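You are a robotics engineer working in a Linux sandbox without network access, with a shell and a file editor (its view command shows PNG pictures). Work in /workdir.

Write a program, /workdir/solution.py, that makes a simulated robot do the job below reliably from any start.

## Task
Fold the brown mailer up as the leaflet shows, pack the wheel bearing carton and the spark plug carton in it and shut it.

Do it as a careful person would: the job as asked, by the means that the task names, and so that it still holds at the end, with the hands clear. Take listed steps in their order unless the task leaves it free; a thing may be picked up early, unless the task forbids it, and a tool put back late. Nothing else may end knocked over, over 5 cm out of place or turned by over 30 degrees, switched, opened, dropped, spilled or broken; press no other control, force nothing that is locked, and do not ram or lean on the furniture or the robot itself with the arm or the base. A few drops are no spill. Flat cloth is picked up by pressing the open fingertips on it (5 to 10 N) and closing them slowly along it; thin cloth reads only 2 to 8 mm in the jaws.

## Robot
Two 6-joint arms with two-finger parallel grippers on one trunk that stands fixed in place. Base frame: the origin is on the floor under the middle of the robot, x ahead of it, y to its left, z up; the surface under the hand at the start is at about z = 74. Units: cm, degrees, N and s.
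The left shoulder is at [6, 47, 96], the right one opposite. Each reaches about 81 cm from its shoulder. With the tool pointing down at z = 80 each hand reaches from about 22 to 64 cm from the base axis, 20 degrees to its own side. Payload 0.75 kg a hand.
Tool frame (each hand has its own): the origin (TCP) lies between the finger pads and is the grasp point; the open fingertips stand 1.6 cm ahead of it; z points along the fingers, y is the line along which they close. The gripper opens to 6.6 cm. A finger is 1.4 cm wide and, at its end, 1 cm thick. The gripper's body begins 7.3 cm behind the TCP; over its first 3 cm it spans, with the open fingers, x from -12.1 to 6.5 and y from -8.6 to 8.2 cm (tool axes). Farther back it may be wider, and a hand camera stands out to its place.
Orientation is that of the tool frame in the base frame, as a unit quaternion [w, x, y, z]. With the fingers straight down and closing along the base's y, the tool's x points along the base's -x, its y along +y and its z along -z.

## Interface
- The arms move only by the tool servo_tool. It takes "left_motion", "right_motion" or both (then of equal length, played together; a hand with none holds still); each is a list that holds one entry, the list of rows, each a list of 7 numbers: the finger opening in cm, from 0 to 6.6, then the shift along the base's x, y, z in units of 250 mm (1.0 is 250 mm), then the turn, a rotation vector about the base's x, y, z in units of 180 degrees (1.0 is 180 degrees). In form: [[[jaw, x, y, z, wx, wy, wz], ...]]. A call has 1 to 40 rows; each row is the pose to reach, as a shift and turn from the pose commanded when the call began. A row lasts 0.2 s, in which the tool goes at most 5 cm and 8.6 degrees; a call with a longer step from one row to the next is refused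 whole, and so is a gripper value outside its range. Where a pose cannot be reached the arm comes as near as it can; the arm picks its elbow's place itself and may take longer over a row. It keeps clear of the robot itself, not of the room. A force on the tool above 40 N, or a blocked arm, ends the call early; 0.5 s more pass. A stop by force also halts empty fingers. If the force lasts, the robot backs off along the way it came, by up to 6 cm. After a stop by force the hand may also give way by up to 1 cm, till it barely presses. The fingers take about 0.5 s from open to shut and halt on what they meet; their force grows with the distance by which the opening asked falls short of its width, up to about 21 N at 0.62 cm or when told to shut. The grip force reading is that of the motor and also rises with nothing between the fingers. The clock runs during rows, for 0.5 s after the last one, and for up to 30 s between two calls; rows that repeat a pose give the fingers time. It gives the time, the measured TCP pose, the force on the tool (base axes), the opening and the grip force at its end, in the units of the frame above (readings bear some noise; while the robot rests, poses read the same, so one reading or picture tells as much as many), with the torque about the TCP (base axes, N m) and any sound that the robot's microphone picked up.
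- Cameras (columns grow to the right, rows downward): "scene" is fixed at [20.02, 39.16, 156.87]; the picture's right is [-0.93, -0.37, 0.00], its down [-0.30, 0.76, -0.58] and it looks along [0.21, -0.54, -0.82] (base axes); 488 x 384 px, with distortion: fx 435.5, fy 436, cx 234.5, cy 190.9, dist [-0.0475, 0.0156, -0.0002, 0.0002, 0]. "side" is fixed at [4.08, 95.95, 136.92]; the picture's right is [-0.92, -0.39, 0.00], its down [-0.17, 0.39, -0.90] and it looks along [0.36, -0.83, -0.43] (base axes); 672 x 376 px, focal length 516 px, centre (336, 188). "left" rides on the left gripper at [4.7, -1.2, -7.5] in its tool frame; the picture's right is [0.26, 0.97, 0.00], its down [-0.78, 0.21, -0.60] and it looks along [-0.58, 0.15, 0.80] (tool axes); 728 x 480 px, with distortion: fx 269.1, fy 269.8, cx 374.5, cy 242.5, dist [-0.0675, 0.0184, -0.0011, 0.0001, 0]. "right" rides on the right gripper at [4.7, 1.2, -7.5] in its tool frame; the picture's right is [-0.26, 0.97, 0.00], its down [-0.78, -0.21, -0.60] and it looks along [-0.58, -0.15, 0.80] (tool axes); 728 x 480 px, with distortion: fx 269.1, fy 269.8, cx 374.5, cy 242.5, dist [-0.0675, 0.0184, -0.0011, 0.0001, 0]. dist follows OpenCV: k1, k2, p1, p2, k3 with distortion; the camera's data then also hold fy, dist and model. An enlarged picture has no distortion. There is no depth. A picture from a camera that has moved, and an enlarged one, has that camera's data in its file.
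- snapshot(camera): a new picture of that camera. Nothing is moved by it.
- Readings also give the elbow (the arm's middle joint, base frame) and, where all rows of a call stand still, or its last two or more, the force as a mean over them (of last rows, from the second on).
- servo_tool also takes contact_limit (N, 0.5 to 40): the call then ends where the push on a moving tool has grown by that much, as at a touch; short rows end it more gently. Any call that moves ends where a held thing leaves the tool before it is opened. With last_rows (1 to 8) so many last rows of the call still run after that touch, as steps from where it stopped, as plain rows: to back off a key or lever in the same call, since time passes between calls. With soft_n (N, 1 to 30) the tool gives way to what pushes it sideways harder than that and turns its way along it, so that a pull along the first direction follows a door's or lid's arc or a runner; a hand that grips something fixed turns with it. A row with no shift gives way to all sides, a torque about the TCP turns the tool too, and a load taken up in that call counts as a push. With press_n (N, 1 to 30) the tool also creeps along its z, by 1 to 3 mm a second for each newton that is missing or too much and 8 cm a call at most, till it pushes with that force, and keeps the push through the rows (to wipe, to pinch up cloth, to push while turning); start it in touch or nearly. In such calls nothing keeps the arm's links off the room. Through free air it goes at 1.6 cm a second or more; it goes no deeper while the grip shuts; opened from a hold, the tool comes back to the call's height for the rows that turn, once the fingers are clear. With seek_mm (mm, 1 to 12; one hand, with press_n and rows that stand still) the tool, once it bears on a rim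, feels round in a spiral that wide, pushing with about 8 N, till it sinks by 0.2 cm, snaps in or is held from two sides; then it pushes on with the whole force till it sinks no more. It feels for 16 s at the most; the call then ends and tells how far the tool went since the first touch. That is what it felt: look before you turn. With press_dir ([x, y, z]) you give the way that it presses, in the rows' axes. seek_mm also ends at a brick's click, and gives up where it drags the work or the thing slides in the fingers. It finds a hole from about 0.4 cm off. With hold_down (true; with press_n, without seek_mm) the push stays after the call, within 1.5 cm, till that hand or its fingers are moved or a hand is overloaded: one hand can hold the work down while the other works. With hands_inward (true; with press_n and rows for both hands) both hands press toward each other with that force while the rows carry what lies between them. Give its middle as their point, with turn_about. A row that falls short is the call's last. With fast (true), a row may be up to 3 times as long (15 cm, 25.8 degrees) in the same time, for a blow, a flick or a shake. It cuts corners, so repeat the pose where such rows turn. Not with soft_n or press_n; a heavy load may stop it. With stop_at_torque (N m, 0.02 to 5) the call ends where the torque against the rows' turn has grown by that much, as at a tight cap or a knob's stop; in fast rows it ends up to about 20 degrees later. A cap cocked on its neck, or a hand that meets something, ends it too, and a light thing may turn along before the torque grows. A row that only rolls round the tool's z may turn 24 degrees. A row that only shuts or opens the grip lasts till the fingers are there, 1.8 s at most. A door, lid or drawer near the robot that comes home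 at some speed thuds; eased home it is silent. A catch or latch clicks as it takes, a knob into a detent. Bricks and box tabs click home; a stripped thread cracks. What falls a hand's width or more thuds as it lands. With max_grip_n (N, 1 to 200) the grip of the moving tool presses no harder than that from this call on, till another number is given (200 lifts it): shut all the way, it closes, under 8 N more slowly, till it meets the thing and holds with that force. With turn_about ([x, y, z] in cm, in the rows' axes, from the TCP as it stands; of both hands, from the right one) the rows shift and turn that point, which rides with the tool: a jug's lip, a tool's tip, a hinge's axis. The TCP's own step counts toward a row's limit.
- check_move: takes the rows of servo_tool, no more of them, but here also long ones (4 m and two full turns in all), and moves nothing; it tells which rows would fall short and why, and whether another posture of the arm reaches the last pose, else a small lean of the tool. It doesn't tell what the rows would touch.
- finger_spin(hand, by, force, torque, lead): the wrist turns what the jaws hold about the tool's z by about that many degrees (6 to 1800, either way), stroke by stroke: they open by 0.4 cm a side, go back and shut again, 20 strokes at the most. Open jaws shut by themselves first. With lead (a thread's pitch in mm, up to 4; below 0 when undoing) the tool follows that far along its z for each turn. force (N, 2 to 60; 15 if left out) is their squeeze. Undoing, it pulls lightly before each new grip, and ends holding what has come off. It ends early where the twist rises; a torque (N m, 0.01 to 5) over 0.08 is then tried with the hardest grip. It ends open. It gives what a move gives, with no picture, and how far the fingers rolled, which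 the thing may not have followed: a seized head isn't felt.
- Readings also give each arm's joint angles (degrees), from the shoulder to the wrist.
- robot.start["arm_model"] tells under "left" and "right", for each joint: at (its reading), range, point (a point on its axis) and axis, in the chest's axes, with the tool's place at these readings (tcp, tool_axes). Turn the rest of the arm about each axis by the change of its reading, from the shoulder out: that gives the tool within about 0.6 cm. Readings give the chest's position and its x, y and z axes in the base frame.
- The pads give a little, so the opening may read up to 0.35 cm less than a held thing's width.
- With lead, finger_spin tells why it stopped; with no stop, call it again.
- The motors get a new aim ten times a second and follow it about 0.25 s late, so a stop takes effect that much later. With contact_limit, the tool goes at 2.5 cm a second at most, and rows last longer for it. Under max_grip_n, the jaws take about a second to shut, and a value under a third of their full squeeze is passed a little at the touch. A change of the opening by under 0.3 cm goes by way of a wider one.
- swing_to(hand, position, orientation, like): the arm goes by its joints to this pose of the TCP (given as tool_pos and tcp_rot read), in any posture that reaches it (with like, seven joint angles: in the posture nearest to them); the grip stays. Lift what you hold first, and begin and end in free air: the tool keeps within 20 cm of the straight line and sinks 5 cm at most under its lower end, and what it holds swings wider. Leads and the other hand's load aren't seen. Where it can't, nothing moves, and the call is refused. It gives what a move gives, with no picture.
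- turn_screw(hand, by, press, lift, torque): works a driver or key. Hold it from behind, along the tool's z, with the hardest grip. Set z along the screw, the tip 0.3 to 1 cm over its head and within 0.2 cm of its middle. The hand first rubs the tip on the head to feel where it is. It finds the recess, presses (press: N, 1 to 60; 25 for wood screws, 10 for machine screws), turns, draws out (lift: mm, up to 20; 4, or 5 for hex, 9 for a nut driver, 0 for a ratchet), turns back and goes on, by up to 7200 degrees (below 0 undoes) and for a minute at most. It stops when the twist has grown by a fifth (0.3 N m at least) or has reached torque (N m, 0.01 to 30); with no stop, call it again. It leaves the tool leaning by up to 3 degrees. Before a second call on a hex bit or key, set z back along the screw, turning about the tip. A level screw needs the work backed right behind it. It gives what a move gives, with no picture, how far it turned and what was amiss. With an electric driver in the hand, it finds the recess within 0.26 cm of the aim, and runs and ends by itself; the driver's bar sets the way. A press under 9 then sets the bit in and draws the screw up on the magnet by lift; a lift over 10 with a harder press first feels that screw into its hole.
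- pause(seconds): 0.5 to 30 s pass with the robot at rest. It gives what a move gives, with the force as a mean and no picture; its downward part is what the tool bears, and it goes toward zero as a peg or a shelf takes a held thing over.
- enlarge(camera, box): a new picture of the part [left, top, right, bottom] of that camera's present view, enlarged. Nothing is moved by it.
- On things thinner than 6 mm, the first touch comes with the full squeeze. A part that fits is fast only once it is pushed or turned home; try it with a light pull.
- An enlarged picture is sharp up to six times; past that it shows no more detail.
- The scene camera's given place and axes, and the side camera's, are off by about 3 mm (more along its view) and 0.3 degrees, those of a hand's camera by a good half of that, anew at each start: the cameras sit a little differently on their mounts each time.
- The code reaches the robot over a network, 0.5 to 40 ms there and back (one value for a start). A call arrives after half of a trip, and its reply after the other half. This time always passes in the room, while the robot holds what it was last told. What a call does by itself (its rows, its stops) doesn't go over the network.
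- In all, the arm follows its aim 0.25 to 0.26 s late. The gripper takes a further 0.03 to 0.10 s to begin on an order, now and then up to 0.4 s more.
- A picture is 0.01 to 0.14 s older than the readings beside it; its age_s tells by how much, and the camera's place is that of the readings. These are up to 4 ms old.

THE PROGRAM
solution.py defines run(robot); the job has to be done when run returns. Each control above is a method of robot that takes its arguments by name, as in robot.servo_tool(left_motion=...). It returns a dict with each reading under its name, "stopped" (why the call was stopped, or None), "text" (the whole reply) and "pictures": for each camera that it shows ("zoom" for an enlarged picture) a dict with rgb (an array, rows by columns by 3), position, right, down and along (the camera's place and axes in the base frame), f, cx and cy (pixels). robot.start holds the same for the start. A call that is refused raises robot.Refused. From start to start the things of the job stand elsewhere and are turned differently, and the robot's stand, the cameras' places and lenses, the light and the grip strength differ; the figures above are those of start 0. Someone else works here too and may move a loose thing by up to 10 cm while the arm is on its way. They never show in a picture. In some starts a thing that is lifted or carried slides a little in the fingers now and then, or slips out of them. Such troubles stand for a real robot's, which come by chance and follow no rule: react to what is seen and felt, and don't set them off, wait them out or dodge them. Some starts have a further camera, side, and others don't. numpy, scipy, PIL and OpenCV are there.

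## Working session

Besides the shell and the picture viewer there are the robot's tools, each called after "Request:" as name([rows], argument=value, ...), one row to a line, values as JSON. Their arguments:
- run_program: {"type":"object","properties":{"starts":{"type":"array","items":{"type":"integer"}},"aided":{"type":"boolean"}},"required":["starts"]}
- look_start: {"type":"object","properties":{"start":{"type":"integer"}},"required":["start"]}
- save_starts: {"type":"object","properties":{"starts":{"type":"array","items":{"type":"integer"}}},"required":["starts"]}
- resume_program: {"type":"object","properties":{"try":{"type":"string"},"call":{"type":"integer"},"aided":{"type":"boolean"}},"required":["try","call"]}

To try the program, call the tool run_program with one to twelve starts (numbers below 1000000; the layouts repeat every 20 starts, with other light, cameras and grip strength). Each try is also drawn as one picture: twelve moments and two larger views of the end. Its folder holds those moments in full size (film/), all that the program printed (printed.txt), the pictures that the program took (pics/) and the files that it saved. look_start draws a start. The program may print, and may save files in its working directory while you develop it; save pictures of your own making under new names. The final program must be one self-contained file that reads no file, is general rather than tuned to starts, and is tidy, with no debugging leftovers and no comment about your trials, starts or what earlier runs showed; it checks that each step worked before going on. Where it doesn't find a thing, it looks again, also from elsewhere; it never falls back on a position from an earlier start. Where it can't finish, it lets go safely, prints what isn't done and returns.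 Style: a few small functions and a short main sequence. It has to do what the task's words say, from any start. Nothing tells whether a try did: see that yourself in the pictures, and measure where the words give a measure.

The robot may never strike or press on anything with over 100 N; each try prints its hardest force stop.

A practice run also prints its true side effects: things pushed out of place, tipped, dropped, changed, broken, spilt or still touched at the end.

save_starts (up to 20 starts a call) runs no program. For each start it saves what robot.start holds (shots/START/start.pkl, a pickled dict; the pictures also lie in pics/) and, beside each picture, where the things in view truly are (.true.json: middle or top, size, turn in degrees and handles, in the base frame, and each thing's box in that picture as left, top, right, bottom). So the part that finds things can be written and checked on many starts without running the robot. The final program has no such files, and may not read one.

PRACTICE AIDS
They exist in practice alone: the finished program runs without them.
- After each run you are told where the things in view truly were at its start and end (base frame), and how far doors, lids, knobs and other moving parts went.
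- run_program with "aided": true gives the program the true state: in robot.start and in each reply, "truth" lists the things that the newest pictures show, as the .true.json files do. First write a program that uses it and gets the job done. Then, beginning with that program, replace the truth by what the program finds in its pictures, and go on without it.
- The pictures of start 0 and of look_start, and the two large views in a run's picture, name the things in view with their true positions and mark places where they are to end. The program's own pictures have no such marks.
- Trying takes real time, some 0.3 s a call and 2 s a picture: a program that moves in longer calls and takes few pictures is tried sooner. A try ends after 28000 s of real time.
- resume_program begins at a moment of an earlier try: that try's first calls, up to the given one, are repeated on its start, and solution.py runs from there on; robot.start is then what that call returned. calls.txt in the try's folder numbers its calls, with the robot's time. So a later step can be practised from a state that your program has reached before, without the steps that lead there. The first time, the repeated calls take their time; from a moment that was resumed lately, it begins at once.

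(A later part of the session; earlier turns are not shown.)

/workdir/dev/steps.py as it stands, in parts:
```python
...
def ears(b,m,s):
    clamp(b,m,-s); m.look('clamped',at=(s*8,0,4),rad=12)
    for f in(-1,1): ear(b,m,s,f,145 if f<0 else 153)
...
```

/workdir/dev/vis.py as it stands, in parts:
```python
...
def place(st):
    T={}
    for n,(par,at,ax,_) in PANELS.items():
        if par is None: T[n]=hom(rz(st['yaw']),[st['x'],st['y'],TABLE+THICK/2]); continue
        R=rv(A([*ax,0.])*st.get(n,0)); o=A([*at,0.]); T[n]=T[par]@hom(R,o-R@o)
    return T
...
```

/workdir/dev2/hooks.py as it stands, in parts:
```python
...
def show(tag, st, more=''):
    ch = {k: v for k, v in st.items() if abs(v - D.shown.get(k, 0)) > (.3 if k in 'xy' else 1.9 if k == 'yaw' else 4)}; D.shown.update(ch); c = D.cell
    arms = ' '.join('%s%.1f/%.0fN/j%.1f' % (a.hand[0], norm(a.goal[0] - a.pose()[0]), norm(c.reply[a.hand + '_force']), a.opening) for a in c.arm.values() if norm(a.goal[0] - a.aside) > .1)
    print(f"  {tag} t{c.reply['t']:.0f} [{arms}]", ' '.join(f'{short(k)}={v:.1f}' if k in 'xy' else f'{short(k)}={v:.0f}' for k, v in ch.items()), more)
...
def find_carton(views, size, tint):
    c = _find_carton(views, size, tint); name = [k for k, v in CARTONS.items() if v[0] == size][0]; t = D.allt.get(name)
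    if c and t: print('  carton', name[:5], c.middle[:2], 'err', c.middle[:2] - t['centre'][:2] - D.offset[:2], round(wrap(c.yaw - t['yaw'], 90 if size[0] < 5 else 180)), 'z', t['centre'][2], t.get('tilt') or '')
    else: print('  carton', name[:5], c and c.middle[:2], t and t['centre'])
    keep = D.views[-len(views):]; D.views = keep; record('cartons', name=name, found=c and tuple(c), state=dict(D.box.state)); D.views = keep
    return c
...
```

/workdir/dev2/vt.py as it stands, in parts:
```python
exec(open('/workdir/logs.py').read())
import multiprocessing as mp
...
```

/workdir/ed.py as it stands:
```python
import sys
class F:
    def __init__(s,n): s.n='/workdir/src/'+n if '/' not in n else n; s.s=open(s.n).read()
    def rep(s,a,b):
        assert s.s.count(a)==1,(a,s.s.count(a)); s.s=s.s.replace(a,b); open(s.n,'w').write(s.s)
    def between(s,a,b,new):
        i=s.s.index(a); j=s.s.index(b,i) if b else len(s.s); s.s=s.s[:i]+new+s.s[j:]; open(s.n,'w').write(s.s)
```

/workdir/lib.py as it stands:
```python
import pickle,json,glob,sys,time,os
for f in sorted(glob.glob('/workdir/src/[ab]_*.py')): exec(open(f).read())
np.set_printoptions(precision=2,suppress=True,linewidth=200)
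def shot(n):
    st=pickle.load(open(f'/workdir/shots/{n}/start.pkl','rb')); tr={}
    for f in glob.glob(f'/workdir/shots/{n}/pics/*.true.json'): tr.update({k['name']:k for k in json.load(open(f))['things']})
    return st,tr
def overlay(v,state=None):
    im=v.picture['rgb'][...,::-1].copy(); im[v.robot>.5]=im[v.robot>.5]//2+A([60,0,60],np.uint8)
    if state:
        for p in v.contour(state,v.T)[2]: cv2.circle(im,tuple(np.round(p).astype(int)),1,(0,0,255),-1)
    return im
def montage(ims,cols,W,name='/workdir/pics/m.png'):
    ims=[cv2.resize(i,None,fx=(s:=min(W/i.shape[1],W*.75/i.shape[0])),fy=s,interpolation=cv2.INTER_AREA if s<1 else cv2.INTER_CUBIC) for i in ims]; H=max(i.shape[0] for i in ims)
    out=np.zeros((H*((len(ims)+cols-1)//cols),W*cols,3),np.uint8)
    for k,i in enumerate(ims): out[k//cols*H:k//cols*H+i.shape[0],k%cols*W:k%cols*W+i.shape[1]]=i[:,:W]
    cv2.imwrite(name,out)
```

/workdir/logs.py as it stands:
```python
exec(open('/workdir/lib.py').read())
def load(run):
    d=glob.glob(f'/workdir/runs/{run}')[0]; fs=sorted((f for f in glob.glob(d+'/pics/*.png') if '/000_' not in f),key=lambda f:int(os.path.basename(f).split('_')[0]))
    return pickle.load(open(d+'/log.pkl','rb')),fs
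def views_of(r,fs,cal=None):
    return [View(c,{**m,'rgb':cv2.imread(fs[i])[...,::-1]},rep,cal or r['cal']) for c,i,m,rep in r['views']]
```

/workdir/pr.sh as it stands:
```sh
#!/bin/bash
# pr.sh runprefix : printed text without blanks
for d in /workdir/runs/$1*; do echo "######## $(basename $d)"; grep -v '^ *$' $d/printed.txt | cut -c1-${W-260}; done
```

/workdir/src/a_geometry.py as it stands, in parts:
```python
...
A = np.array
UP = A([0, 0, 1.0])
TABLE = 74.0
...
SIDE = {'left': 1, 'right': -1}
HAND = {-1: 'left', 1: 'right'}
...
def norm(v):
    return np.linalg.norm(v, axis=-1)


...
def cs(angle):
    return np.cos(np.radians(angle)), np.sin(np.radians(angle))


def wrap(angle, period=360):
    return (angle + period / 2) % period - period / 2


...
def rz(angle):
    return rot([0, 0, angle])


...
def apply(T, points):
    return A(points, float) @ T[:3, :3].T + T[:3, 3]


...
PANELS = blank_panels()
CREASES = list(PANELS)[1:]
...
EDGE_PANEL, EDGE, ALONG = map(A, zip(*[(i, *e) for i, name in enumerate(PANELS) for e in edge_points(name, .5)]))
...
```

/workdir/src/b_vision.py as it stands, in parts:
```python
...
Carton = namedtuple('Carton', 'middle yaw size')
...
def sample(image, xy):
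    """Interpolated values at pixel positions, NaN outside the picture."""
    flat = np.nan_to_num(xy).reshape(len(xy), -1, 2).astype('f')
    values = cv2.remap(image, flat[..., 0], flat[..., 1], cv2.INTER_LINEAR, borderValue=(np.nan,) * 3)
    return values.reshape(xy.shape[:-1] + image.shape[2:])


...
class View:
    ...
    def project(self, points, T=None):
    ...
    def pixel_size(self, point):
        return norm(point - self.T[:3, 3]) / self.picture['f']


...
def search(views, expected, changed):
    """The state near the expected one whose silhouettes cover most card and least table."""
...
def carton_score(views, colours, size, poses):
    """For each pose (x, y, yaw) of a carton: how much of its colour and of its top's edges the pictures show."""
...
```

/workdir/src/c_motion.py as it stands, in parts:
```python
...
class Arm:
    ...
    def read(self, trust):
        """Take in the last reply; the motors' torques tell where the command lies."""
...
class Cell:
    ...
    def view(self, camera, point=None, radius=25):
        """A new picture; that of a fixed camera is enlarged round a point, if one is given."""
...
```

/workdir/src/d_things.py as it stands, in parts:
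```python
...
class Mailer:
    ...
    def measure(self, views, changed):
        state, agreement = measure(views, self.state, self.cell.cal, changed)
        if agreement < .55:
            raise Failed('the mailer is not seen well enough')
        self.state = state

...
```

View /workdir/pics/m.png

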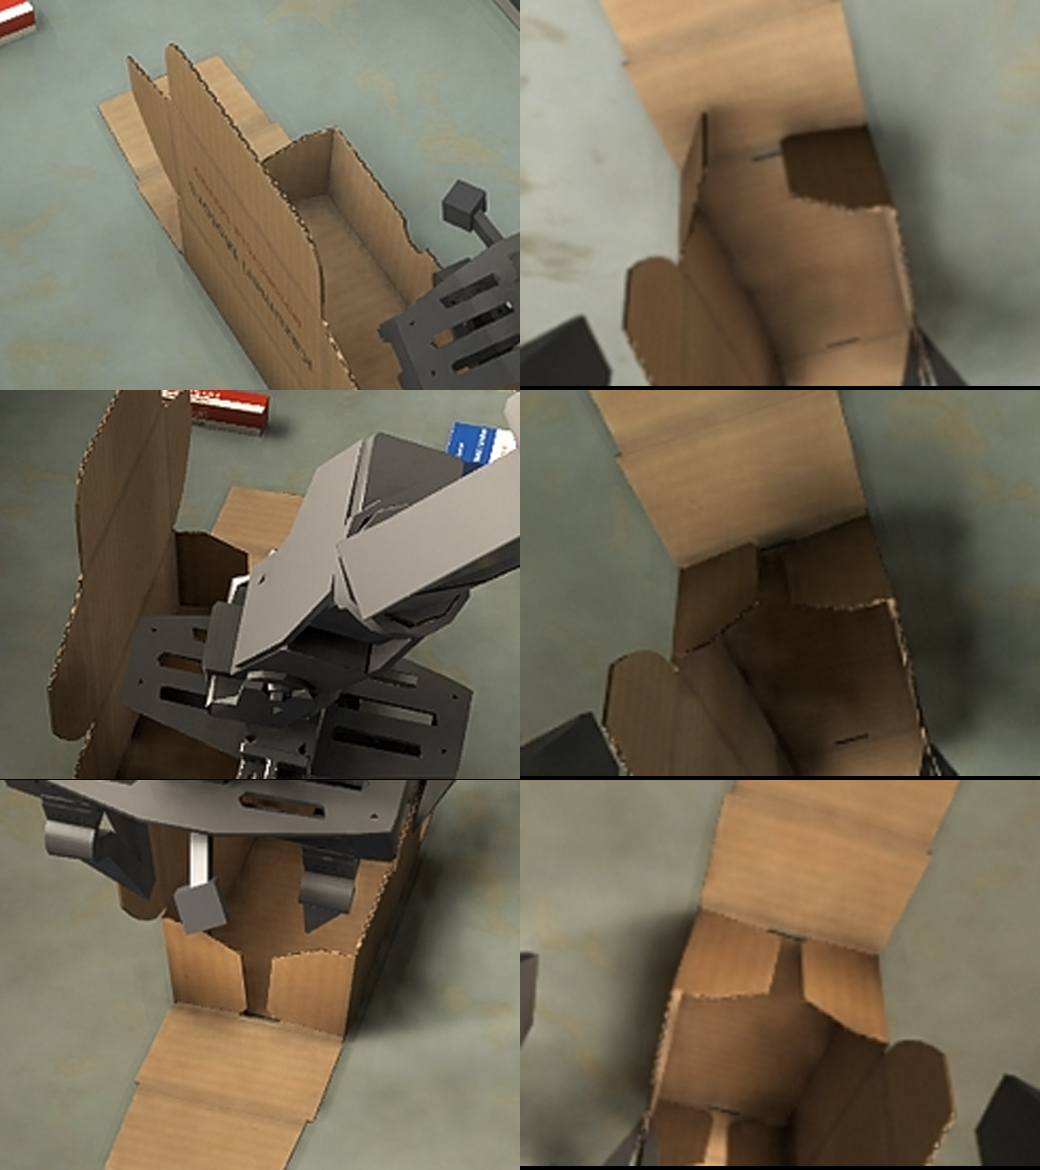

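```bash
cd /workdir; cat > dev2/et.py <<'E'
exec(open('/workdir/logs.py').read())
def ear_scores(view, state, name, angles):
    free = (EDGE_PANEL == [*PANELS].index(name)) & (abs(EDGE[:, 0]) > 8.8) & (abs(EDGE[:, 1]) > 5.2)
    def contrast(angle):
        T = place({**state, name: angle})[name]
        at, ahead = (view.project(apply(T, EDGE[free] + d * ALONG[free])) for d in (0, .05))
        normal = (ahead - at)[:, ::-1] * [1, -1] / norm(ahead - at)[:, None]
        shade = np.log(sample(view.rgb, at[:, None] + normal[:, None] * np.arange(-3, 4)[:, None]).sum(-1) + 30)
        return np.nan_to_num(np.minimum(np.ptp(shade, axis=1), .2)).mean()
    return A([contrast(a) for a in angles])
angles=np.arange(-10,125,3)
for d in sorted(glob.glob('/workdir/runs/'+sys.argv[1]+'*')):
    run=os.path.basename(d); L,fs=load(run); out=[]
    for s in (1,-1):
        rs=[r for r in L if r['kind']=='look' and r['step']==f'fold_ears[{s}]']
        for r in rs[-2:]:
            v=[v for v in views_of(r,fs) if v.camera==HAND[s]][0]
            for e in ('front','back'):
                n=f'{HAND[s]} {e} ear'; sc=ear_scores(v,r['found'],n,angles); b=angles[sc.argmax()]
                out.append('%3d/%3d%s(%2d,%2d)'%(b,r['true'][n],' ' if n in r['fresh'] else '?',sc.max()*100,100*sc[abs(angles-b)>20].max()))
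    print(run[-2:],' '.join(out))
E
python3 dev2/et.py 049
```

```text
20  -1/ -1 (20, 7) -10/ -4?(20,10)  86/ 92 (20,17)  89/ 87 (19,16)  -1/ -1 (20, 9) -10/ -7?(20,11)  -1/ 91 (12,10)  95/ 88 (17,15)
21  -1/ -1 (20,11)  -7/  0?(20,17)  95/ 91 (19,16)  86/ 88 (18,15)  -4/ -1 (20, 9)  -7/  0?(20,12)  86/ 91 (19,14)  35/ 88 (18,18)
22  -7/ -1 (20,12)  -4/ -2?(20, 9)  98/ 92 (19,16)  86/ 90 (20,14)  -7/ -1 (20,17)  -4/ -1?(20,10)  89/ 91 (18,14)  92/ 88 (19,13)
23 
24  -1/ -1 (20, 8)  -7/ -1?(20,15)  92/ 93 (20,17)  80/ 82 (19,13)  -4/ -1 (20,10)  -4/ -1?(20,17)  92/ 91 (20,17)  89/ 89 (19,16)
25  -1/ -1 (20, 7) -10/ -3?(20,10)  89/ 92 (20,16)  83/ 86 (19,16)  -4/ -1 (20, 9)  -4/ -4?(16,10)  -4/ 91 (10, 9)  29/ 89 (15,12)
26  -1/ -1 (20, 7) -10/ -4?(20,12)  83/ 91 (20,17)  92/ 89 (18,18)  -1/ -1 (20, 8)  -7/ -5?(20,12)   5/ 92 (14,14)  89/ 88 (19,14)
27  -1/ -1 (20, 6) -10/ -4?(20,13)  71/ 78 (20,16)  26/ 36 (20,13)  -1/ -1 (20, 7) -10/ -5?(20,14)  92/ 91 (19,13)  95/ 87 (17,16)
28   5/ -1 (19,11)  -4/ -2?(18, 9)  95/ 93 (18,16)  83/ 87 (20,15)   5/ -1 (20,12)  -4/ -4?(19,11)  92/ 92 (18,14)  95/ 88 (19,14)
30  -1/ -1 (20, 8) -10/ -8?(20,17)  83/ 91 (20,17)  86/ 86 (19,17) -10/ -1 (20,14) -10/ -9?(20,14)  86/ 91 (19,16)  80/ 86 (20,17)
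31  -4/ -1 (20,15)  -7/ -3?(20,10)  95/ 91 (19,14)  83/ 85 (20,14)  -7/ -1 (20,15)  -7/ -3?(20, 9) 101/ 90 (17,14)  92/ 87 (19,12)Traceback (most recent call last):
  File "/workdir/dev2/et.py", line 17, in <module>
    v=[v for v in views_of(r,fs) if v.camera==HAND[s]][0]
      ~~~~~~~~~~~~~~~~~~~~~~~~~~~~~~~~~~~~~~~~~~~~~~~~^^^
IndexError: list index out of range
```

```bash
cd /workdir; cat > dev2/et.py <<'E'
exec(open('/workdir/logs.py').read())
def profiles(view, state, name, angles):
    free = (EDGE_PANEL == [*PANELS].index(name)) & (abs(EDGE[:, 0]) > 8.8) & (abs(EDGE[:, 1]) > 5.2)
    def contrast(angle):
        T = place({**state, name: angle})[name]
        at, ahead = (view.project(apply(T, EDGE[free] + d * ALONG[free])) for d in (0, .05))
        normal = (ahead - at)[:, ::-1] * [1, -1] / norm(ahead - at)[:, None]
        line=at[:, None] + normal[:, None] * np.arange(-4, 5)[:, None]
        sh=np.log(sample(view.rgb, line).sum(-1) + 30); sh[sample(view.robot,line)>.5]=np.nan
        return sh
    return A([contrast(a) for a in angles])
angles=np.arange(-10,125,3); D=[]
for d in sorted(glob.glob('/workdir/runs/049*')):
    run=os.path.basename(d); L,fs=load(run)
    if run[-2:]=='32': continue
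    for s in (1,-1):
        rs=[r for r in L if r['kind']=='look' and r['step']==f'fold_ears[{s}]']
        for r in rs[-2:]:
            vs=views_of(r,fs)
            for e in ('front','back'):
                n=f'{HAND[s]} {e} ear'
                D.append((run[-2:],n,r['true'][n],{v.camera if v.camera not in SIDE else 'hand':profiles(v,r['found'],n,angles) for v in vs}))
pickle.dump((angles,D),open('/tmp/ears.pkl','wb'))
E
python3 dev2/et.py; cat > /tmp/a.py <<'E'
import pickle,numpy as np,warnings
warnings.simplefilter('ignore')
angles,D=pickle.load(open('/tmp/ears.pkl','rb'))
def ptp(p,cap,w): return np.nan_to_num(np.minimum(np.ptp(p[...,4-w:5+w],axis=-1),cap)/cap,nan=.5).mean(-1)
def signed(p,cap,w):
    g=np.clip(p[...,2:]-p[...,:-2],-cap,cap)/cap; g=np.nan_to_num(g)
    k=np.abs((g[:,2:]+g[:,1:-1]+g[:,:-2])/3)
    return k[...,3-w:4+w].max(-1).mean(-1)
for nm,f in (('ptp',ptp),('signed',signed)):
  for cap in (.05,.1,.2,.4):
    for w in (1,2,3):
      for cams in (('hand',),('hand','scene'),('hand','scene','side')):
        m=[]
        for run,n,t,P in D:
            sc=sum(f(P[c],cap,w) for c in cams if c in P)
            m.append(sc[abs(angles-t)<12].max()-sc[abs(angles-t)>22].max())
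        m=np.array(m); t=np.array([d[2] for d in D])
        if (m<0).sum()<=3: print(nm,cap,w,cams,'neg',(m<0).sum(),'folded',np.sort(m[t>70])[:4].round(2),'open',np.sort(m[t<70])[:4].round(2),'36:',m[(t>20)&(t<50)].round(2))
E
python3 /tmp/a.py
```

```text
ptp 0.05 2 ('hand',) neg 2 folded [-0.05 -0.04  0.    0.  ] open [0. 0. 0. 0.] 36: [0.02]
ptp 0.05 3 ('hand',) neg 2 folded [-0.03 -0.02  0.    0.  ] open [0. 0. 0. 0.] 36: [0.]
```

```bash
cd /workdir; cat >> /tmp/a.py <<'E'
print()
for nm,f in (('ptp',ptp),('signed',signed)):
  for cap in (.15,.25,.4):
    for w in (2,3):
      for cams in (('hand',),('hand','scene')):
        m=[]
        for run,n,t,P in D:
            sc=sum(f(P[c],cap,w) for c in cams if c in P)
            m.append(sc[angles<66].max()-sc[(angles>76)&(angles<108)].max())
        m=np.array(m); t=np.array([d[2] for d in D])
        print(nm,cap,w,len(cams),'folded',np.sort(m[t>70])[-4:].round(2),'open',np.sort(m[t<70])[:4].round(2),'36:',m[(t>20)&(t<50)].round(2))
E
python3 /tmp/a.py | tail -24
```

```text
ptp 0.15 2 1 folded [0.04 0.06 0.06 0.08] open [0.36 0.38 0.38 0.41] 36: [0.69]
ptp 0.15 2 2 folded [0.04 0.06 0.16 0.23] open [0.38 0.41 0.42 0.48] 36: [0.97]
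ptp 0.15 3 1 folded [-0.    0.    0.04  0.1 ] open [0.12 0.17 0.19 0.25] 36: [0.58]
ptp 0.15 3 2 folded [0.04 0.04 0.25 0.34] open [0.17 0.25 0.28 0.28] 36: [1.07]
ptp 0.25 2 1 folded [0.03 0.09 0.13 0.27] open [0.55 0.59 0.62 0.62] 36: [0.8]
ptp 0.25 2 2 folded [0.03 0.05 0.15 0.27] open [0.55 0.59 0.65 0.65] 36: [1.01]
ptp 0.25 3 1 folded [0.06 0.08 0.11 0.24] open [0.42 0.44 0.46 0.48] 36: [0.74]
ptp 0.25 3 2 folded [0.06 0.1  0.24 0.29] open [0.46 0.48 0.5  0.53] 36: [1.17]
ptp 0.4 2 1 folded [0.17 0.2  0.2  0.35] open [0.4  0.52 0.57 0.58] 36: [0.81]
ptp 0.4 2 2 folded [0.03 0.05 0.2  0.35] open [0.4  0.64 0.73 0.74] 36: [0.81]
ptp 0.4 3 1 folded [0.2  0.2  0.23 0.36] open [0.41 0.52 0.53 0.61] 36: [0.8]
ptp 0.4 3 2 folded [0.11 0.11 0.23 0.36] open [0.41 0.65 0.67 0.69] 36: [1.05]
signed 0.15 2 1 folded [-0.    0.05  0.09  0.17] open [0.61 0.62 0.62 0.65] 36: [0.79]
signed 0.15 2 2 folded [0.09 0.17 0.3  0.44] open [0.62 0.65 0.66 0.67] 36: [1.29]
signed 0.15 3 1 folded [0.   0.03 0.09 0.17] open [0.6  0.6  0.61 0.64] 36: [0.78]
signed 0.15 3 2 folded [0.16 0.17 0.32 0.44] open [0.6  0.64 0.65 0.66] 36: [1.32]
signed 0.25 2 1 folded [0.06 0.06 0.11 0.33] open [0.5  0.69 0.74 0.76] 36: [0.86]
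signed 0.25 2 2 folded [0.07 0.11 0.33 0.37] open [0.5  0.74 0.77 0.78] 36: [1.21]
signed 0.25 3 1 folded [0.06 0.07 0.1  0.32] open [0.5  0.68 0.76 0.76] 36: [0.87]
signed 0.25 3 2 folded [0.1  0.12 0.32 0.37] open [0.5  0.73 0.76 0.77] 36: [1.3]
signed 0.4 2 1 folded [0.18 0.21 0.24 0.26] open [0.31 0.51 0.6  0.64] 36: [0.79]
signed 0.4 2 2 folded [0.09 0.21 0.23 0.24] open [0.31 0.57 0.6  0.7 ] 36: [0.91]
signed 0.4 3 1 folded [0.18 0.21 0.24 0.26] open [0.31 0.52 0.6  0.64] 36: [0.85]
signed 0.4 3 2 folded [0.1  0.21 0.24 0.24] open [0.31 0.56 0.6  0.7 ] 36: [1.02]
```

```bash
cd /workdir; cat > dev2/vt.py <<'E'
exec(open('/workdir/logs.py').read())
import multiprocessing as mp
def short(k): return ''.join(w[0].upper() if w in SIDE else w[:1] if len(k.split()) == 3 else w[:3] for w in k.split()) if ' ' in k else k
def one(a):
    run,i=a; L,fs=load(run); r=L[i]; vs=views_of(r,fs)
    off=r['true'].copy()
    exp=dict(r['expected'])
    for k in ('front','back'):
        if k not in r['changed']: exp[k]=r['true'][k] if k in r['fresh'] else exp[k]
    s0=search(vs,exp,r['changed'])
    st,ag=measure(vs,exp,r['cal'],r['changed'])
    return run,i,r['step'],ag,exp,s0,st,r['true'],r['fresh'],r['holder']
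if __name__=='__main__':
    jobs=[]
    for run in sys.argv[1].split(','):
        run='049_start'+run if len(run)<3 else run
        L,fs=load(run); jobs+=[(run,i) for i,r in enumerate(L) if r['kind']=='look' and (len(sys.argv)<3 or re.search(sys.argv[2],r['step']))]
    with mp.Pool(os.cpu_count()) as p: R=p.map(one,jobs)
    for run,i,step,ag,exp,s0,st,tr,fresh,h in R:
        bad=[k for k in CREASES if abs(st[k]-tr[k])>(6 if k[-3:] not in ('top','ner') else 20) and k in fresh]
        if bad: print(run[-2:],i,step[:14],h,'ag%.2f'%ag,'%.1f %.1f'%(st['x']-tr['x'],st['y']-tr['y']),' '.join('%s:%d>%d>%d(%d)'%(short(k),exp[k],s0[k],st[k],tr[k]) for k in bad))
    print(len(R))
E
nproc; time python3 dev2/vt.py 20,21,25,28 'roll|pack|tuck|wing|shut|raise_side'
```

```text
2
20 45 raise_side[1] -1 ag0.86 0.8 0.0 front:87>96>93(86)
20 50 roll_side[1] -1 ag0.88 0.7 0.1 front:86>96>97(86)
20 51 pack['wheel be 0 ag0.84 0.7 0.1 Rwin:35>35>35(61)
20 56 pack['wheel be 0 ag0.92 0.8 0.1 Rwin:35>35>36(61)
20 58 pack['wheel be 0 ag0.83 0.7 0.1 Rwin:36>36>36(61)
20 64 pack['spark pl 0 ag0.90 0.8 0.1 Rwin:36>36>36(61)
20 66 pack['spark pl 0 ag0.82 0.7 0.1 Rwin:36>36>36(61)
20 68 fold_tuck[-1] 0 ag0.89 0.8 0.1 Rwin:36>36>36(61)
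20 69 fold_tuck[-1] 1 ag0.89 0.8 0.1 Rwin:36>36>36(64)
20 70 fold_tuck[-1] 1 ag0.89 0.7 0.0 Rwin:36>36>37(64)
20 72 fold_wing[-1] 1 ag0.86 0.8 0.1 Rwin:37>37>37(61)
20 73 fold_wing[1] 0 ag0.89 0.8 0.1 Rwin:37>37>37(62)
20 74 fold_wing[1] 0 ag0.90 0.7 0.2 Rwin:37>37>37(62)
20 84 shut[] 0 ag0.95 0.8 0.1 Lwin:97>97>97(90)
25 87 shut[] 0 ag0.97 -0.1 -0.3 Lwin:95>95>95(88)
25 88 shut[] 0 ag0.96 -0.0 -0.2 Lwin:95>95>95(88)
25 90 shut[] 0 ag0.96 -0.0 -0.3 Lwin:95>95>95(88)
25 91 shut[] 0 ag0.97 -0.0 -0.2 Lwin:95>95>95(88)
25 93 shut[] 0 ag0.96 -0.1 -0.3 Lwin:95>95>95(88)
28 43 raise_side[1] -1 ag0.89 0.6 -0.0 front:87>96>94(87)
28 63 pack['spark pl 0 ag0.88 0.7 0.0 front:86>96>96(86)
28 68 fold_tuck[-1] 1 ag0.93 0.7 0.0 Rwin:59>59>59(66)
28 69 fold_tuck[-1] 1 ag0.94 0.7 0.0 Rwin:59>59>59(66)
28 86 shut[] 0 ag0.97 0.7 0.0 Rfe:83>83>83(89)
28 87 shut[] 0 ag0.97 0.8 0.1 Rfe:83>83>79(89)
28 89 shut[] 0 ag0.97 0.7 0.0 Rfe:79>79>79(89)
105
real	2m19.533s
user	4m11.975s
sys	0m9.692s
```

```bash
cd /workdir; cat > dev2/ct.py <<'E'
exec(open('/workdir/logs.py').read())
import multiprocessing as mp
CARTONS = {'wheel bearing carton': ((4.3, 4.3, 1.6), blueness), 'spark plug carton': ((8.8, 2.2, 2.0), redness)}
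if len(sys.argv)>2: exec(open(sys.argv[2]).read())
def one(d):
    run=os.path.basename(d); L,fs=load(run); out=[]
    off=A([float(x) for x in re.search(r'survey error \[(.*?)\]',open(d+'/printed.txt').read())[1].split()])
    for i,r in enumerate(L):
        if r['kind']!='cartons' or r['name'] not in r['cartons']: continue
        size=CARTONS[r['name']][0]; t=r['cartons'][r['name']]; c=find_carton(views_of(r,fs),*CARTONS[r['name']])
        e=None if c is None else (*(c.middle[:2]-t['centre'][:2]-off[:2]),wrap(c.yaw-t['yaw'],90 if size[0]<5 else 180))
        out.append((run[-2:],i,r['step'][:10],r['name'][:5],len(r['views']),A(t['centre']).round(0),e))
    return out
if __name__=='__main__':
    with mp.Pool(2) as p: R=sum(p.map(one,sorted(glob.glob('/workdir/runs/'+sys.argv[1]+'*'))),[])
    inbox=lambda r: abs(r[5][1])<8
    for r in R:
        if r[-1] is not None and not inbox(r) and (np.hypot(*r[-1][:2])>.6 or abs(r[-1][2])>7): print(*r[:-1],A(r[-1]).round(1))
    print(len(R),'none',sum(r[-1] is None for r in R),'median',np.median([np.hypot(*r[-1][:2]) for r in R if r[-1]]))
    print('in box:',[(r[0],r[3],r[-1] and round(np.hypot(*r[-1][:2]),1)) for r in R if inbox(r) and (r[-1] is None or np.hypot(*r[-1][:2])>1.5)])
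E
time python3 dev2/ct.py 049
```

```text
20 3 set_aside[ wheel 6 [ 38. -27.  75.] [-11.1   0.1 -11. ]
20 7 set_aside[ spark 7 [ 57. -22.  75.] [-10.5  -5.   37. ]
20 63 pack['spar spark 7 [ 46. -27.  75.] [-14.3  -2.6 -39.9]
21 3 set_aside[ wheel 6 [ 61. -27.  75.] [-32.8   0.4 -25. ]
21 6 set_aside[ spark 7 [ 41. -33.  75.] [  6.2   5.7 -16.3]
21 65 pack['spar spark 7 [ 47. -27.  75.] [-10.2  11.   69.6]
22 3 set_aside[ wheel 6 [ 33. -33.  75.] [ 20.5   5.9 -17. ]
22 50 pack['whee spark 6 [ 28. -27.  75.] [ -0.2  -0.8 -13.2]
23 6 set_aside[ spark 7 [ 28. -27.  75.] [  0.6   0.2 -39.7]
24 6 set_aside[ spark 7 [ 45. -25.  75.] [  1.4  -1.9 -55. ]
25 8 set_aside[ spark 7 [ 43. -26.  75.] [ 3.9 -0.7  9. ]
25 53 pack['whee wheel 7 [ 28. -27.  75.] [ 2.7 -6.2 -0.3]
25 66 pack['spar spark 7 [ 47. -27.  75.] [-17.6  -3.2  87.3]
26 2 set_aside[ spark 6 [ 54. -24.  75.] [-1.3 -1.7  1.4]
26 3 set_aside[ wheel 6 [ 32. -27.  75.] [ -3.4   0.6 -17.3]
26 5 set_aside[ spark 6 [ 54. -24.  75.] [ -1.   -1.2 -11.4]
26 7 set_aside[ spark 7 [ 54. -24.  75.] [-6.9 -3.3 32. ]
26 74 pack['spar spark 6 [ 47. -27.  75.] [ -0.7  -1.1 -16.9]
26 75 pack['spar spark 7 [ 47. -27.  75.] [-14.4  -3.5 -45.2]
27 3 set_aside[ wheel 6 [ 42. -14.  75.] [-14.  -13.8 -29.7]
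27 6 set_aside[ spark 7 [ 52. -23.  75.] [ -5.1  -4.2 -77.3]
28 3 set_aside[ wheel 6 [ 42. -31.  75.] [11.9  3.9 26. ]
28 6 set_aside[ spark 7 [ 30. -30.  75.] [-1.5  3.  44.7]
28 54 pack['whee wheel 7 [ 54. -27.  75.] [-25.4   6.1 -37.2]
30 2 set_aside[ spark 6 [ 45. -30.  75.] [-1.1 -2.8 -3. ]
30 4 set_aside[ spark 6 [ 45. -30.  75.] [-1.1 -2.7 -1.7]
30 6 set_aside[ spark 6 [ 45. -30.  75.] [-1.  -2.6 -3. ]
30 10 set_aside[ spark 6 [ 45. -30.  75.] [-1.1 -2.7 -1.7]
30 12 set_aside[ spark 6 [ 45. -30.  75.] [-1.1 -2.6 -1.7]
30 14 set_aside[ spark 6 [ 45. -30.  75.] [-1.  -2.6 -3. ]
30 18 set_aside[ spark 6 [ 45. -30.  75.] [-1.1 -2.7 -3. ]
30 20 set_aside[ spark 6 [ 45. -30.  75.] [-1.1 -2.6 -1.7]
30 22 set_aside[ spark 6 [ 45. -30.  75.] [-1.  -2.6 -3. ]
30 23 set_aside[ wheel 6 [ 52. -26.  75.] [-23.3  -1.7  -8.7]
30 25 set_aside[ spark 6 [ 45. -30.  75.] [-1.1 -2.7 -1.7]
30 26 set_aside[ spark 7 [ 45. -30.  75.] [  4.2   1.6 -89.5]
30 94 pack['whee spark 6 [ 50. -27.  75.] [ -0.7  -1.  -17.5]
30 100 pack['spar spark 7 [ 50. -27.  75.] [-1.2 -2.1 -0.7]
30 102 pack['spar spark 6 [ 50. -27.  75.] [-2.8 -2.   0.7]
30 103 pack['spar spark 6 [ 46. -30.  75.] [ 1.5  0.1 -6.9]
30 104 pack['spar spark 6 [ 42. -33.  75.] [ -0.5  -0.9 -13.5]
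30 105 pack['spar spark 7 [ 42. -33.  75.] [ -9.    3.2 -39.2]
31 3 set_aside[ wheel 6 [ 53. -19.  75.] [ 1.6 -9.3 34.3]
31 4 set_aside[ wheel 3 [ 54. -27.  75.] [-0.1 -1.4  0.3]
31 6 set_aside[ spark 7 [ 23. -24.  75.] [  5.6  -3.2 -69. ]
31 59 pack['whee wheel 3 [ 54. -27.  75.] [-0.  -1.4 -1. ]
32 6 set_aside[ spark 7 [ 28. -22.  75.] [ 0.7 -5.4 22.3]
190 none 8 median 0.24982034361043126
in box: [('21', 'wheel', np.float64(1.6)), ('22', 'spark', np.float64(2.1)), ('24', 'wheel', np.float64(2.3)), ('25', 'spark', np.float64(2.5)), ('28', 'spark', np.float64(2.8)), ('30', 'wheel', np.float64(1.5)), ('30', 'spark', np.float64(2.5))]
real	1m5.690s
user	1m39.052s
sys	0m15.582s
```

```bash
cd /workdir; python3 - <<'E'
exec(open('ed.py').read())
F('/workdir/dev2/hooks.py').rep("state=dict(D.box.state)); D.views = keep","state=dict(D.box.state)); D.views = list(keep)")
F('/workdir/dev2/ct.py').rep("        size=CARTONS","        cams=[v[0] for v in r['views']]+['scene']; r['views']=r['views'][:cams.index('scene',1)]\n        size=CARTONS")
E
time python3 dev2/ct.py 049;  W=200 ./pr.sh 049_start30 | awk '/^===== 12/{p=1} /^===== 14/{p=0} p||/^####/' | head -40
```

```text
20 2 set_aside[ spark 3 [ 57. -22.  75.] [-1.1 -1.7 -0.2]
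20 5 set_aside[ spark 3 [ 57. -22.  75.] [-1.1 -1.7 -0.2]
20 52 pack['whee wheel 4 [ 27. -27.  75.] [ 0.1  2.9 -1.3]
22 56 pack['spar spark 4 [ 28. -27.  75.] [0.1 2.6 1. ]
24 68 pack['spar spark 4 [ 47. -27.  75.] [-3.8 -1.8 35.9]
25 63 pack['spar spark 4 [ 47. -27.  75.] [ -2.5  -1.  -78.5]
26 2 set_aside[ spark 3 [ 54. -24.  75.] [-1.4 -1.8 -1.2]
26 5 set_aside[ spark 3 [ 54. -24.  75.] [-1.4 -1.8 -1.2]
26 6 set_aside[ spark 3 [ 54. -24.  75.] [-0.5 -0.5  4.1]
26 75 pack['spar spark 3 [ 47. -27.  75.] [ -0.8  -1.1 -16.9]
28 59 pack['spar spark 4 [ 28. -27.  75.] [0.2 2.6 2.3]
30 2 set_aside[ spark 3 [ 45. -30.  75.] [-1.1 -2.7 -1.7]
30 4 set_aside[ spark 3 [ 45. -30.  75.] [-1.1 -2.8 -3. ]
30 6 set_aside[ spark 3 [ 45. -30.  75.] [-1.1 -2.6 -1.7]
30 10 set_aside[ spark 3 [ 45. -30.  75.] [-1.1 -2.7 -1.7]
30 12 set_aside[ spark 3 [ 45. -30.  75.] [-1.1 -2.8 -3. ]
30 14 set_aside[ spark 3 [ 45. -30.  75.] [-1.1 -2.6 -1.7]
30 18 set_aside[ spark 3 [ 45. -30.  75.] [-1.1 -2.7 -3. ]
30 20 set_aside[ spark 3 [ 45. -30.  75.] [-1.1 -2.8 -3. ]
30 22 set_aside[ spark 3 [ 45. -30.  75.] [-1.1 -2.6 -3. ]
30 25 set_aside[ spark 3 [ 45. -30.  75.] [-1.1 -2.7 -1.7]
30 26 set_aside[ spark 3 [ 45. -30.  75.] [-1.  -2.6 -1.7]
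30 94 pack['whee spark 3 [ 50. -27.  75.] [ -0.8  -1.4 -14.9]
30 100 pack['spar spark 4 [ 50. -27.  75.] [-1.4 -2.1 -0.7]
30 102 pack['spar spark 3 [ 50. -27.  75.] [ -0.8  -1.4 -14.9]
30 103 pack['spar spark 3 [ 46. -30.  75.] [ 1.5  0.1 -6.9]
30 105 pack['spar spark 3 [ 42. -33.  75.] [ -0.7  -1.2 -20.2]
31 4 set_aside[ wheel 3 [ 54. -27.  75.] [-0.1 -1.4  0.3]
31 59 pack['whee wheel 3 [ 54. -27.  75.] [-0.  -1.4 -1. ]
190 none 12 median 0.2213709644663408
in box: [('21', 'wheel', np.float64(1.6)), ('24', 'wheel', np.float64(2.3)), ('25', 'spark', np.float64(2.8)), ('28', 'spark', np.float64(2.8)), ('30', 'wheel', np.float64(1.5)), ('30', 'spark', np.float64(2.5))]
######## 049_start30
===== 12 pack['wheel bearing carton'] call 699 t1098
  look a92 t1111 [] y=1.0 !Rwin=61
  carton wheel [ 28.24 -27.17] err [0.12 0.01] -4 z 74.8 
  carton wheel [ 28.29 -27.12] err [0.17 0.06] 1 z 74.8 
  carton spark [ 48.62 -28.43] err [-0.8  -1.35] -15 z 75.0 
  carton wheel [ 28.31 -27.12] err [0.19 0.06] 0 z 74.8 
  # gripped wheel bearing carton 4.16
  look a91 t1134 [r0.0/13N/j4.2] back=82 !Rwin=61
  .placed t1142 [r0.2/20N/j4.8] Rwin=61 x=39.1 
  look a95 t1152 [] Rwin=30 x=38.5 !Rwin=61
  carton wheel [38.03 -0.48] err [-0.09  1.3 ] 1 z 75.0 
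===== 13 pack['spark plug carton'] call 747 t1152
  carton spark [ 48.   -29.16] err [-1.42 -2.09] -1 z 75.0 
  carton wheel [37.88 -0.26] err [-0.24  1.52] 5 z 75.0 
  carton spark [ 48.62 -28.48] err [-0.8 -1.4] -15 z 75.0 
  carton spark [ 46.88 -30.05] err [1.46 0.13] -7 z 75.0 
  carton spark [ 41.79 -33.03] err [0.17 0.05] 1 z 75.0 
  carton spark [ 40.95 -34.25] err [-0.67 -1.17] -20 z 75.0 
  # gripped spark plug carton 2.11
  look a89 t1178 [r0.4/11N/j2.1]  !Rwin=61
  .placed t1186 [r0.5/13N/j2.7] x=39.0 
  look a94 t1194 [] Rwin=43 x=38.4 !Rwin=61
  carton spark [40.95  6.45] err [0.93 2.33] -22 z 76.1 11
real	0m34.679s
user	0m55.671s
sys	0m7.023s
```

```bash
cd /workdir; cat > dev2/cshow.py <<'E'
exec(open('/workdir/logs.py').read())
CARTONS = {'wheel bearing carton': ((4.3, 4.3, 1.6), blueness), 'spark plug carton': ((8.8, 2.2, 2.0), redness)}
ims=[]
for a in sys.argv[1:]:
    run,i=a.split('/'); L,fs=load('049_start'+run if len(run)<3 else run); r=L[int(i)]
    cams=[v[0] for v in r['views']]+['scene']; r['views']=r['views'][:cams.index('scene',1)]
    vs=views_of(r,fs); size,tint=CARTONS[r['name']]; c=find_carton(vs,size,tint); t=A(r['cartons'][r['name']]['centre'])
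    for v in vs:
        if v.camera!='right': continue
        im=v.picture['rgb'][...,::-1].copy(); x,y=v.project(t).astype(int); h=int(7/v.pixel_size(t))
        col=(tint(v.rgb)*255).astype(np.uint8)[...,None].repeat(3,2)
        if c:
            P=A([[-1,-1,0],[1,-1,0],[1,1,0],[-1,1,0]])*A(size)/2@rz(c.yaw).T+c.middle+UP*size[2]
            cv2.polylines(col,[v.project(P).astype(np.int32)],True,(0,0,255),1)
        for k in (im,col): ims.append(cv2.copyMakeBorder(k,300,300,300,300,0)[300+y-h*3//4:300+y+h*3//4,300+x-h:300+x+h])
montage(ims,4,270)
E
python3 dev2/cshow.py 20/2 26/2 26/75 30/26 30/102 30/105 31/4 26/6
```

```text
(no output)
```

View /workdir/pics/m.png

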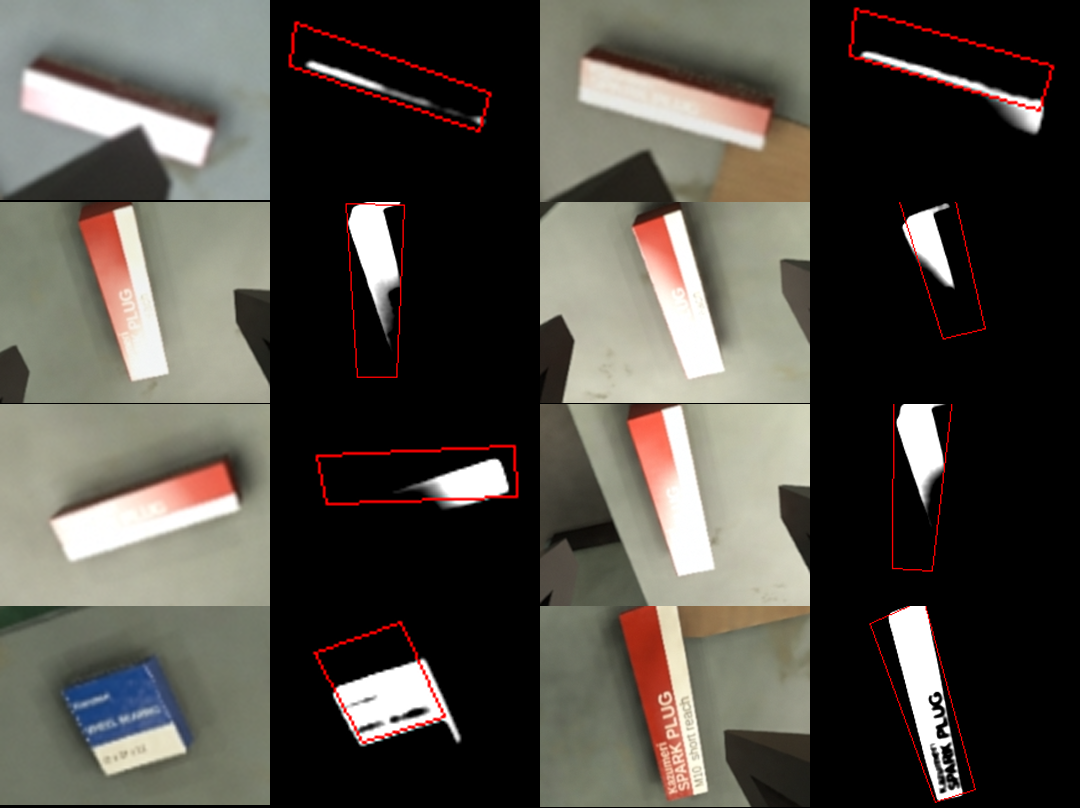

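```bash
cd /workdir; cp src/b_vision.py /tmp/b_old.py; python3 - <<'E'
exec(open('ed.py').read())
f=F('b_vision.py')
f.between('def carton_score',None,'''def carton_score(views, marks, size, poses):
    """For each pose (x, y, yaw) of a carton: how much of it is marked, and how clearly its top's edges show."""
    half, height = A(size[:2]) / 2, size[2]
    rim, out = map(A, zip(*[((side + t * side[::-1]) * half, side) for side in A([(-1, 0), (1, 0), (0, -1), (0, 1)])
                            for t in np.linspace(-.85, .85, int(half @ abs(side[::-1]) * 2) + 1)]))
    rings = [(rim - .2 * out, height), (rim + .2 * out, height), (rim / 2, height), (rim - .1 * out, .2)]
    points, (c, s) = np.concatenate([np.c_[ring, 0 * ring[:, 0] + TABLE + z] for ring, z in rings]), cs(poses[:, 2:])
    x, y = poses[:, :1] + c * points[:, 0] - s * points[:, 1], poses[:, 1:2] + s * points[:, 0] + c * points[:, 1]
    room, score = np.stack([x, y, 0 * x + points[:, 2]], -1), 0
    for view, mark in zip(views, marks):
        pixels = view.project(room)
        inner, outer, *_ = np.split(np.log(sample(view.rgb, pixels) + 15), 4, 1)
        inside, _, middle, foot = np.split(np.nan_to_num(sample(mark, pixels), nan=.4), 4, 1)
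        clear = np.split(sample(view.robot, pixels) < .5, 4, 1)
        edges = np.nan_to_num(np.minimum(norm(inner - outer), .4) * clear[0] * clear[1])
        score = score + (edges + (inside + middle + foot) / 3).mean(1) * min(.06 / view.pixel_size(room[0, 0]), 1) ** .5
    return score


def find_carton(views, size, tint, expected=None):
    """A carton's place, or None. Its colour tells where to look; where glare hides that, the expected place does."""
    ground = np.stack([*np.meshgrid(np.arange(19, 72, .5), np.arange(-46, 13, .5)), np.full((118, 106), TABLE + size[2])], -1)
    colours, votes, marks = [tint(view.rgb) for view in views], 0, []
    for view, colour in zip(views, colours):
        pixels = view.project(ground)
        votes = votes + np.nan_to_num(np.maximum(sample(colour, pixels) - .15, -.15) * (1 - sample(view.robot, pixels)))
    votes = cv2.GaussianBlur(votes, (0, 0), 2.2)
    if votes.max() < .15 and expected is None:
        return None
    pose = (expected if votes.max() < .15 else ground.reshape(-1, 3)[votes.argmax()]) * [1, 1, 0]
    for view, colour in zip(views, colours):
        pale = np.where(view.robot > 0, np.nan, np.log(view.rgb.min(-1) + 15))
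        around = sample(pale, view.project(ground[norm(ground[..., :2] - pose[:2]) < 9]))
        table = np.nanmedian(around) if np.isfinite(around).any() else np.inf
        marks.append(np.maximum(colour, np.clip((pale - table) / .12 - .7, 0, 1)))
    for shift, turn, n in ((3.5, 90, 15), (.6, 12, 7), (.15, 4, 7)):
        poses = pose + A(list(product(*(np.linspace(-d, d, n) for d in (shift, shift, turn)))))
        pose = poses[carton_score(views, marks, size, poses).argmax()]
    return Carton(A([*pose[:2], TABLE]), pose[2], size)
''')
E
time python3 dev2/ct.py 049
```

```text
24 68 pack['spar spark 4 [ 47. -27.  75.] [-3.8 -1.4 43.4]
25 63 pack['spar spark 4 [ 47. -27.  75.] [ -7.   -2.7 -37.7]
30 2 set_aside[ spark 3 [ 45. -30.  75.] [-0.3 -1.  -0.4]
30 4 set_aside[ spark 3 [ 45. -30.  75.] [-0.4 -1.  -0.4]
30 6 set_aside[ spark 3 [ 45. -30.  75.] [-0.7 -1.7 -0.4]
30 10 set_aside[ spark 3 [ 45. -30.  75.] [-0.3 -1.  -1.7]
30 12 set_aside[ spark 3 [ 45. -30.  75.] [-0.4 -1.   0.5]
30 14 set_aside[ spark 3 [ 45. -30.  75.] [-0.4 -1.  -0.4]
30 18 set_aside[ spark 3 [ 45. -30.  75.] [-0.3 -1.  -0.4]
30 20 set_aside[ spark 3 [ 45. -30.  75.] [-0.5 -1.2 -0.4]
30 22 set_aside[ spark 3 [ 45. -30.  75.] [-0.7 -1.8 -0.4]
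30 25 set_aside[ spark 3 [ 45. -30.  75.] [-0.3 -1.   1. ]
30 26 set_aside[ spark 3 [ 45. -30.  75.] [-0.3 -1.  -1.7]
30 100 pack['spar spark 4 [ 50. -27.  75.] [-5.2 -2.4 47.2]
30 103 pack['spar spark 3 [ 46. -30.  75.] [1.4 1.2 0.7]
190 none 12 median 0.17845903006477049
in box: [('20', 'wheel', np.float64(4.9)), ('20', 'wheel', np.float64(3.6)), ('21', 'wheel', np.float64(6.1)), ('21', 'wheel', np.float64(6.8)), ('22', 'wheel', np.float64(5.7)), ('24', 'wheel', np.float64(5.3)), ('24', 'wheel', np.float64(7.1)), ('25', 'wheel', np.float64(3.5)), ('25', 'spark', np.float64(2.5)), ('26', 'wheel', np.float64(3.8)), ('26', 'wheel', np.float64(3.8)), ('28', 'spark', np.float64(2.2)), ('30', 'wheel', np.float64(4.9)), ('30', 'wheel', np.float64(4.1)), ('31', 'wheel', np.float64(4.2)), ('31', 'wheel', np.float64(4.5)), ('31', 'spark', np.float64(4.7))]
real	0m59.691s
user	1m27.823s
sys	0m17.163s
```

```bash
cd /workdir; python3 - <<'E'
s=open('dev2/cshow.py').read()
s=s.replace("ims=[]","ims=[]\n_cs=carton_score\ndef carton_score(v,m,*a):\n    global M; M=m; return _cs(v,m,*a)").replace("for v in vs:\n","for v,mk in zip(vs,M):\n").replace("(tint(v.rgb)*255)","(np.nan_to_num(mk,nan=.4)*255)")
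open('dev2/cshow.py','w').write(s)
E
python3 dev2/cshow.py 30/2 30/6 30/26 26/6
```

```text
(no output)
```

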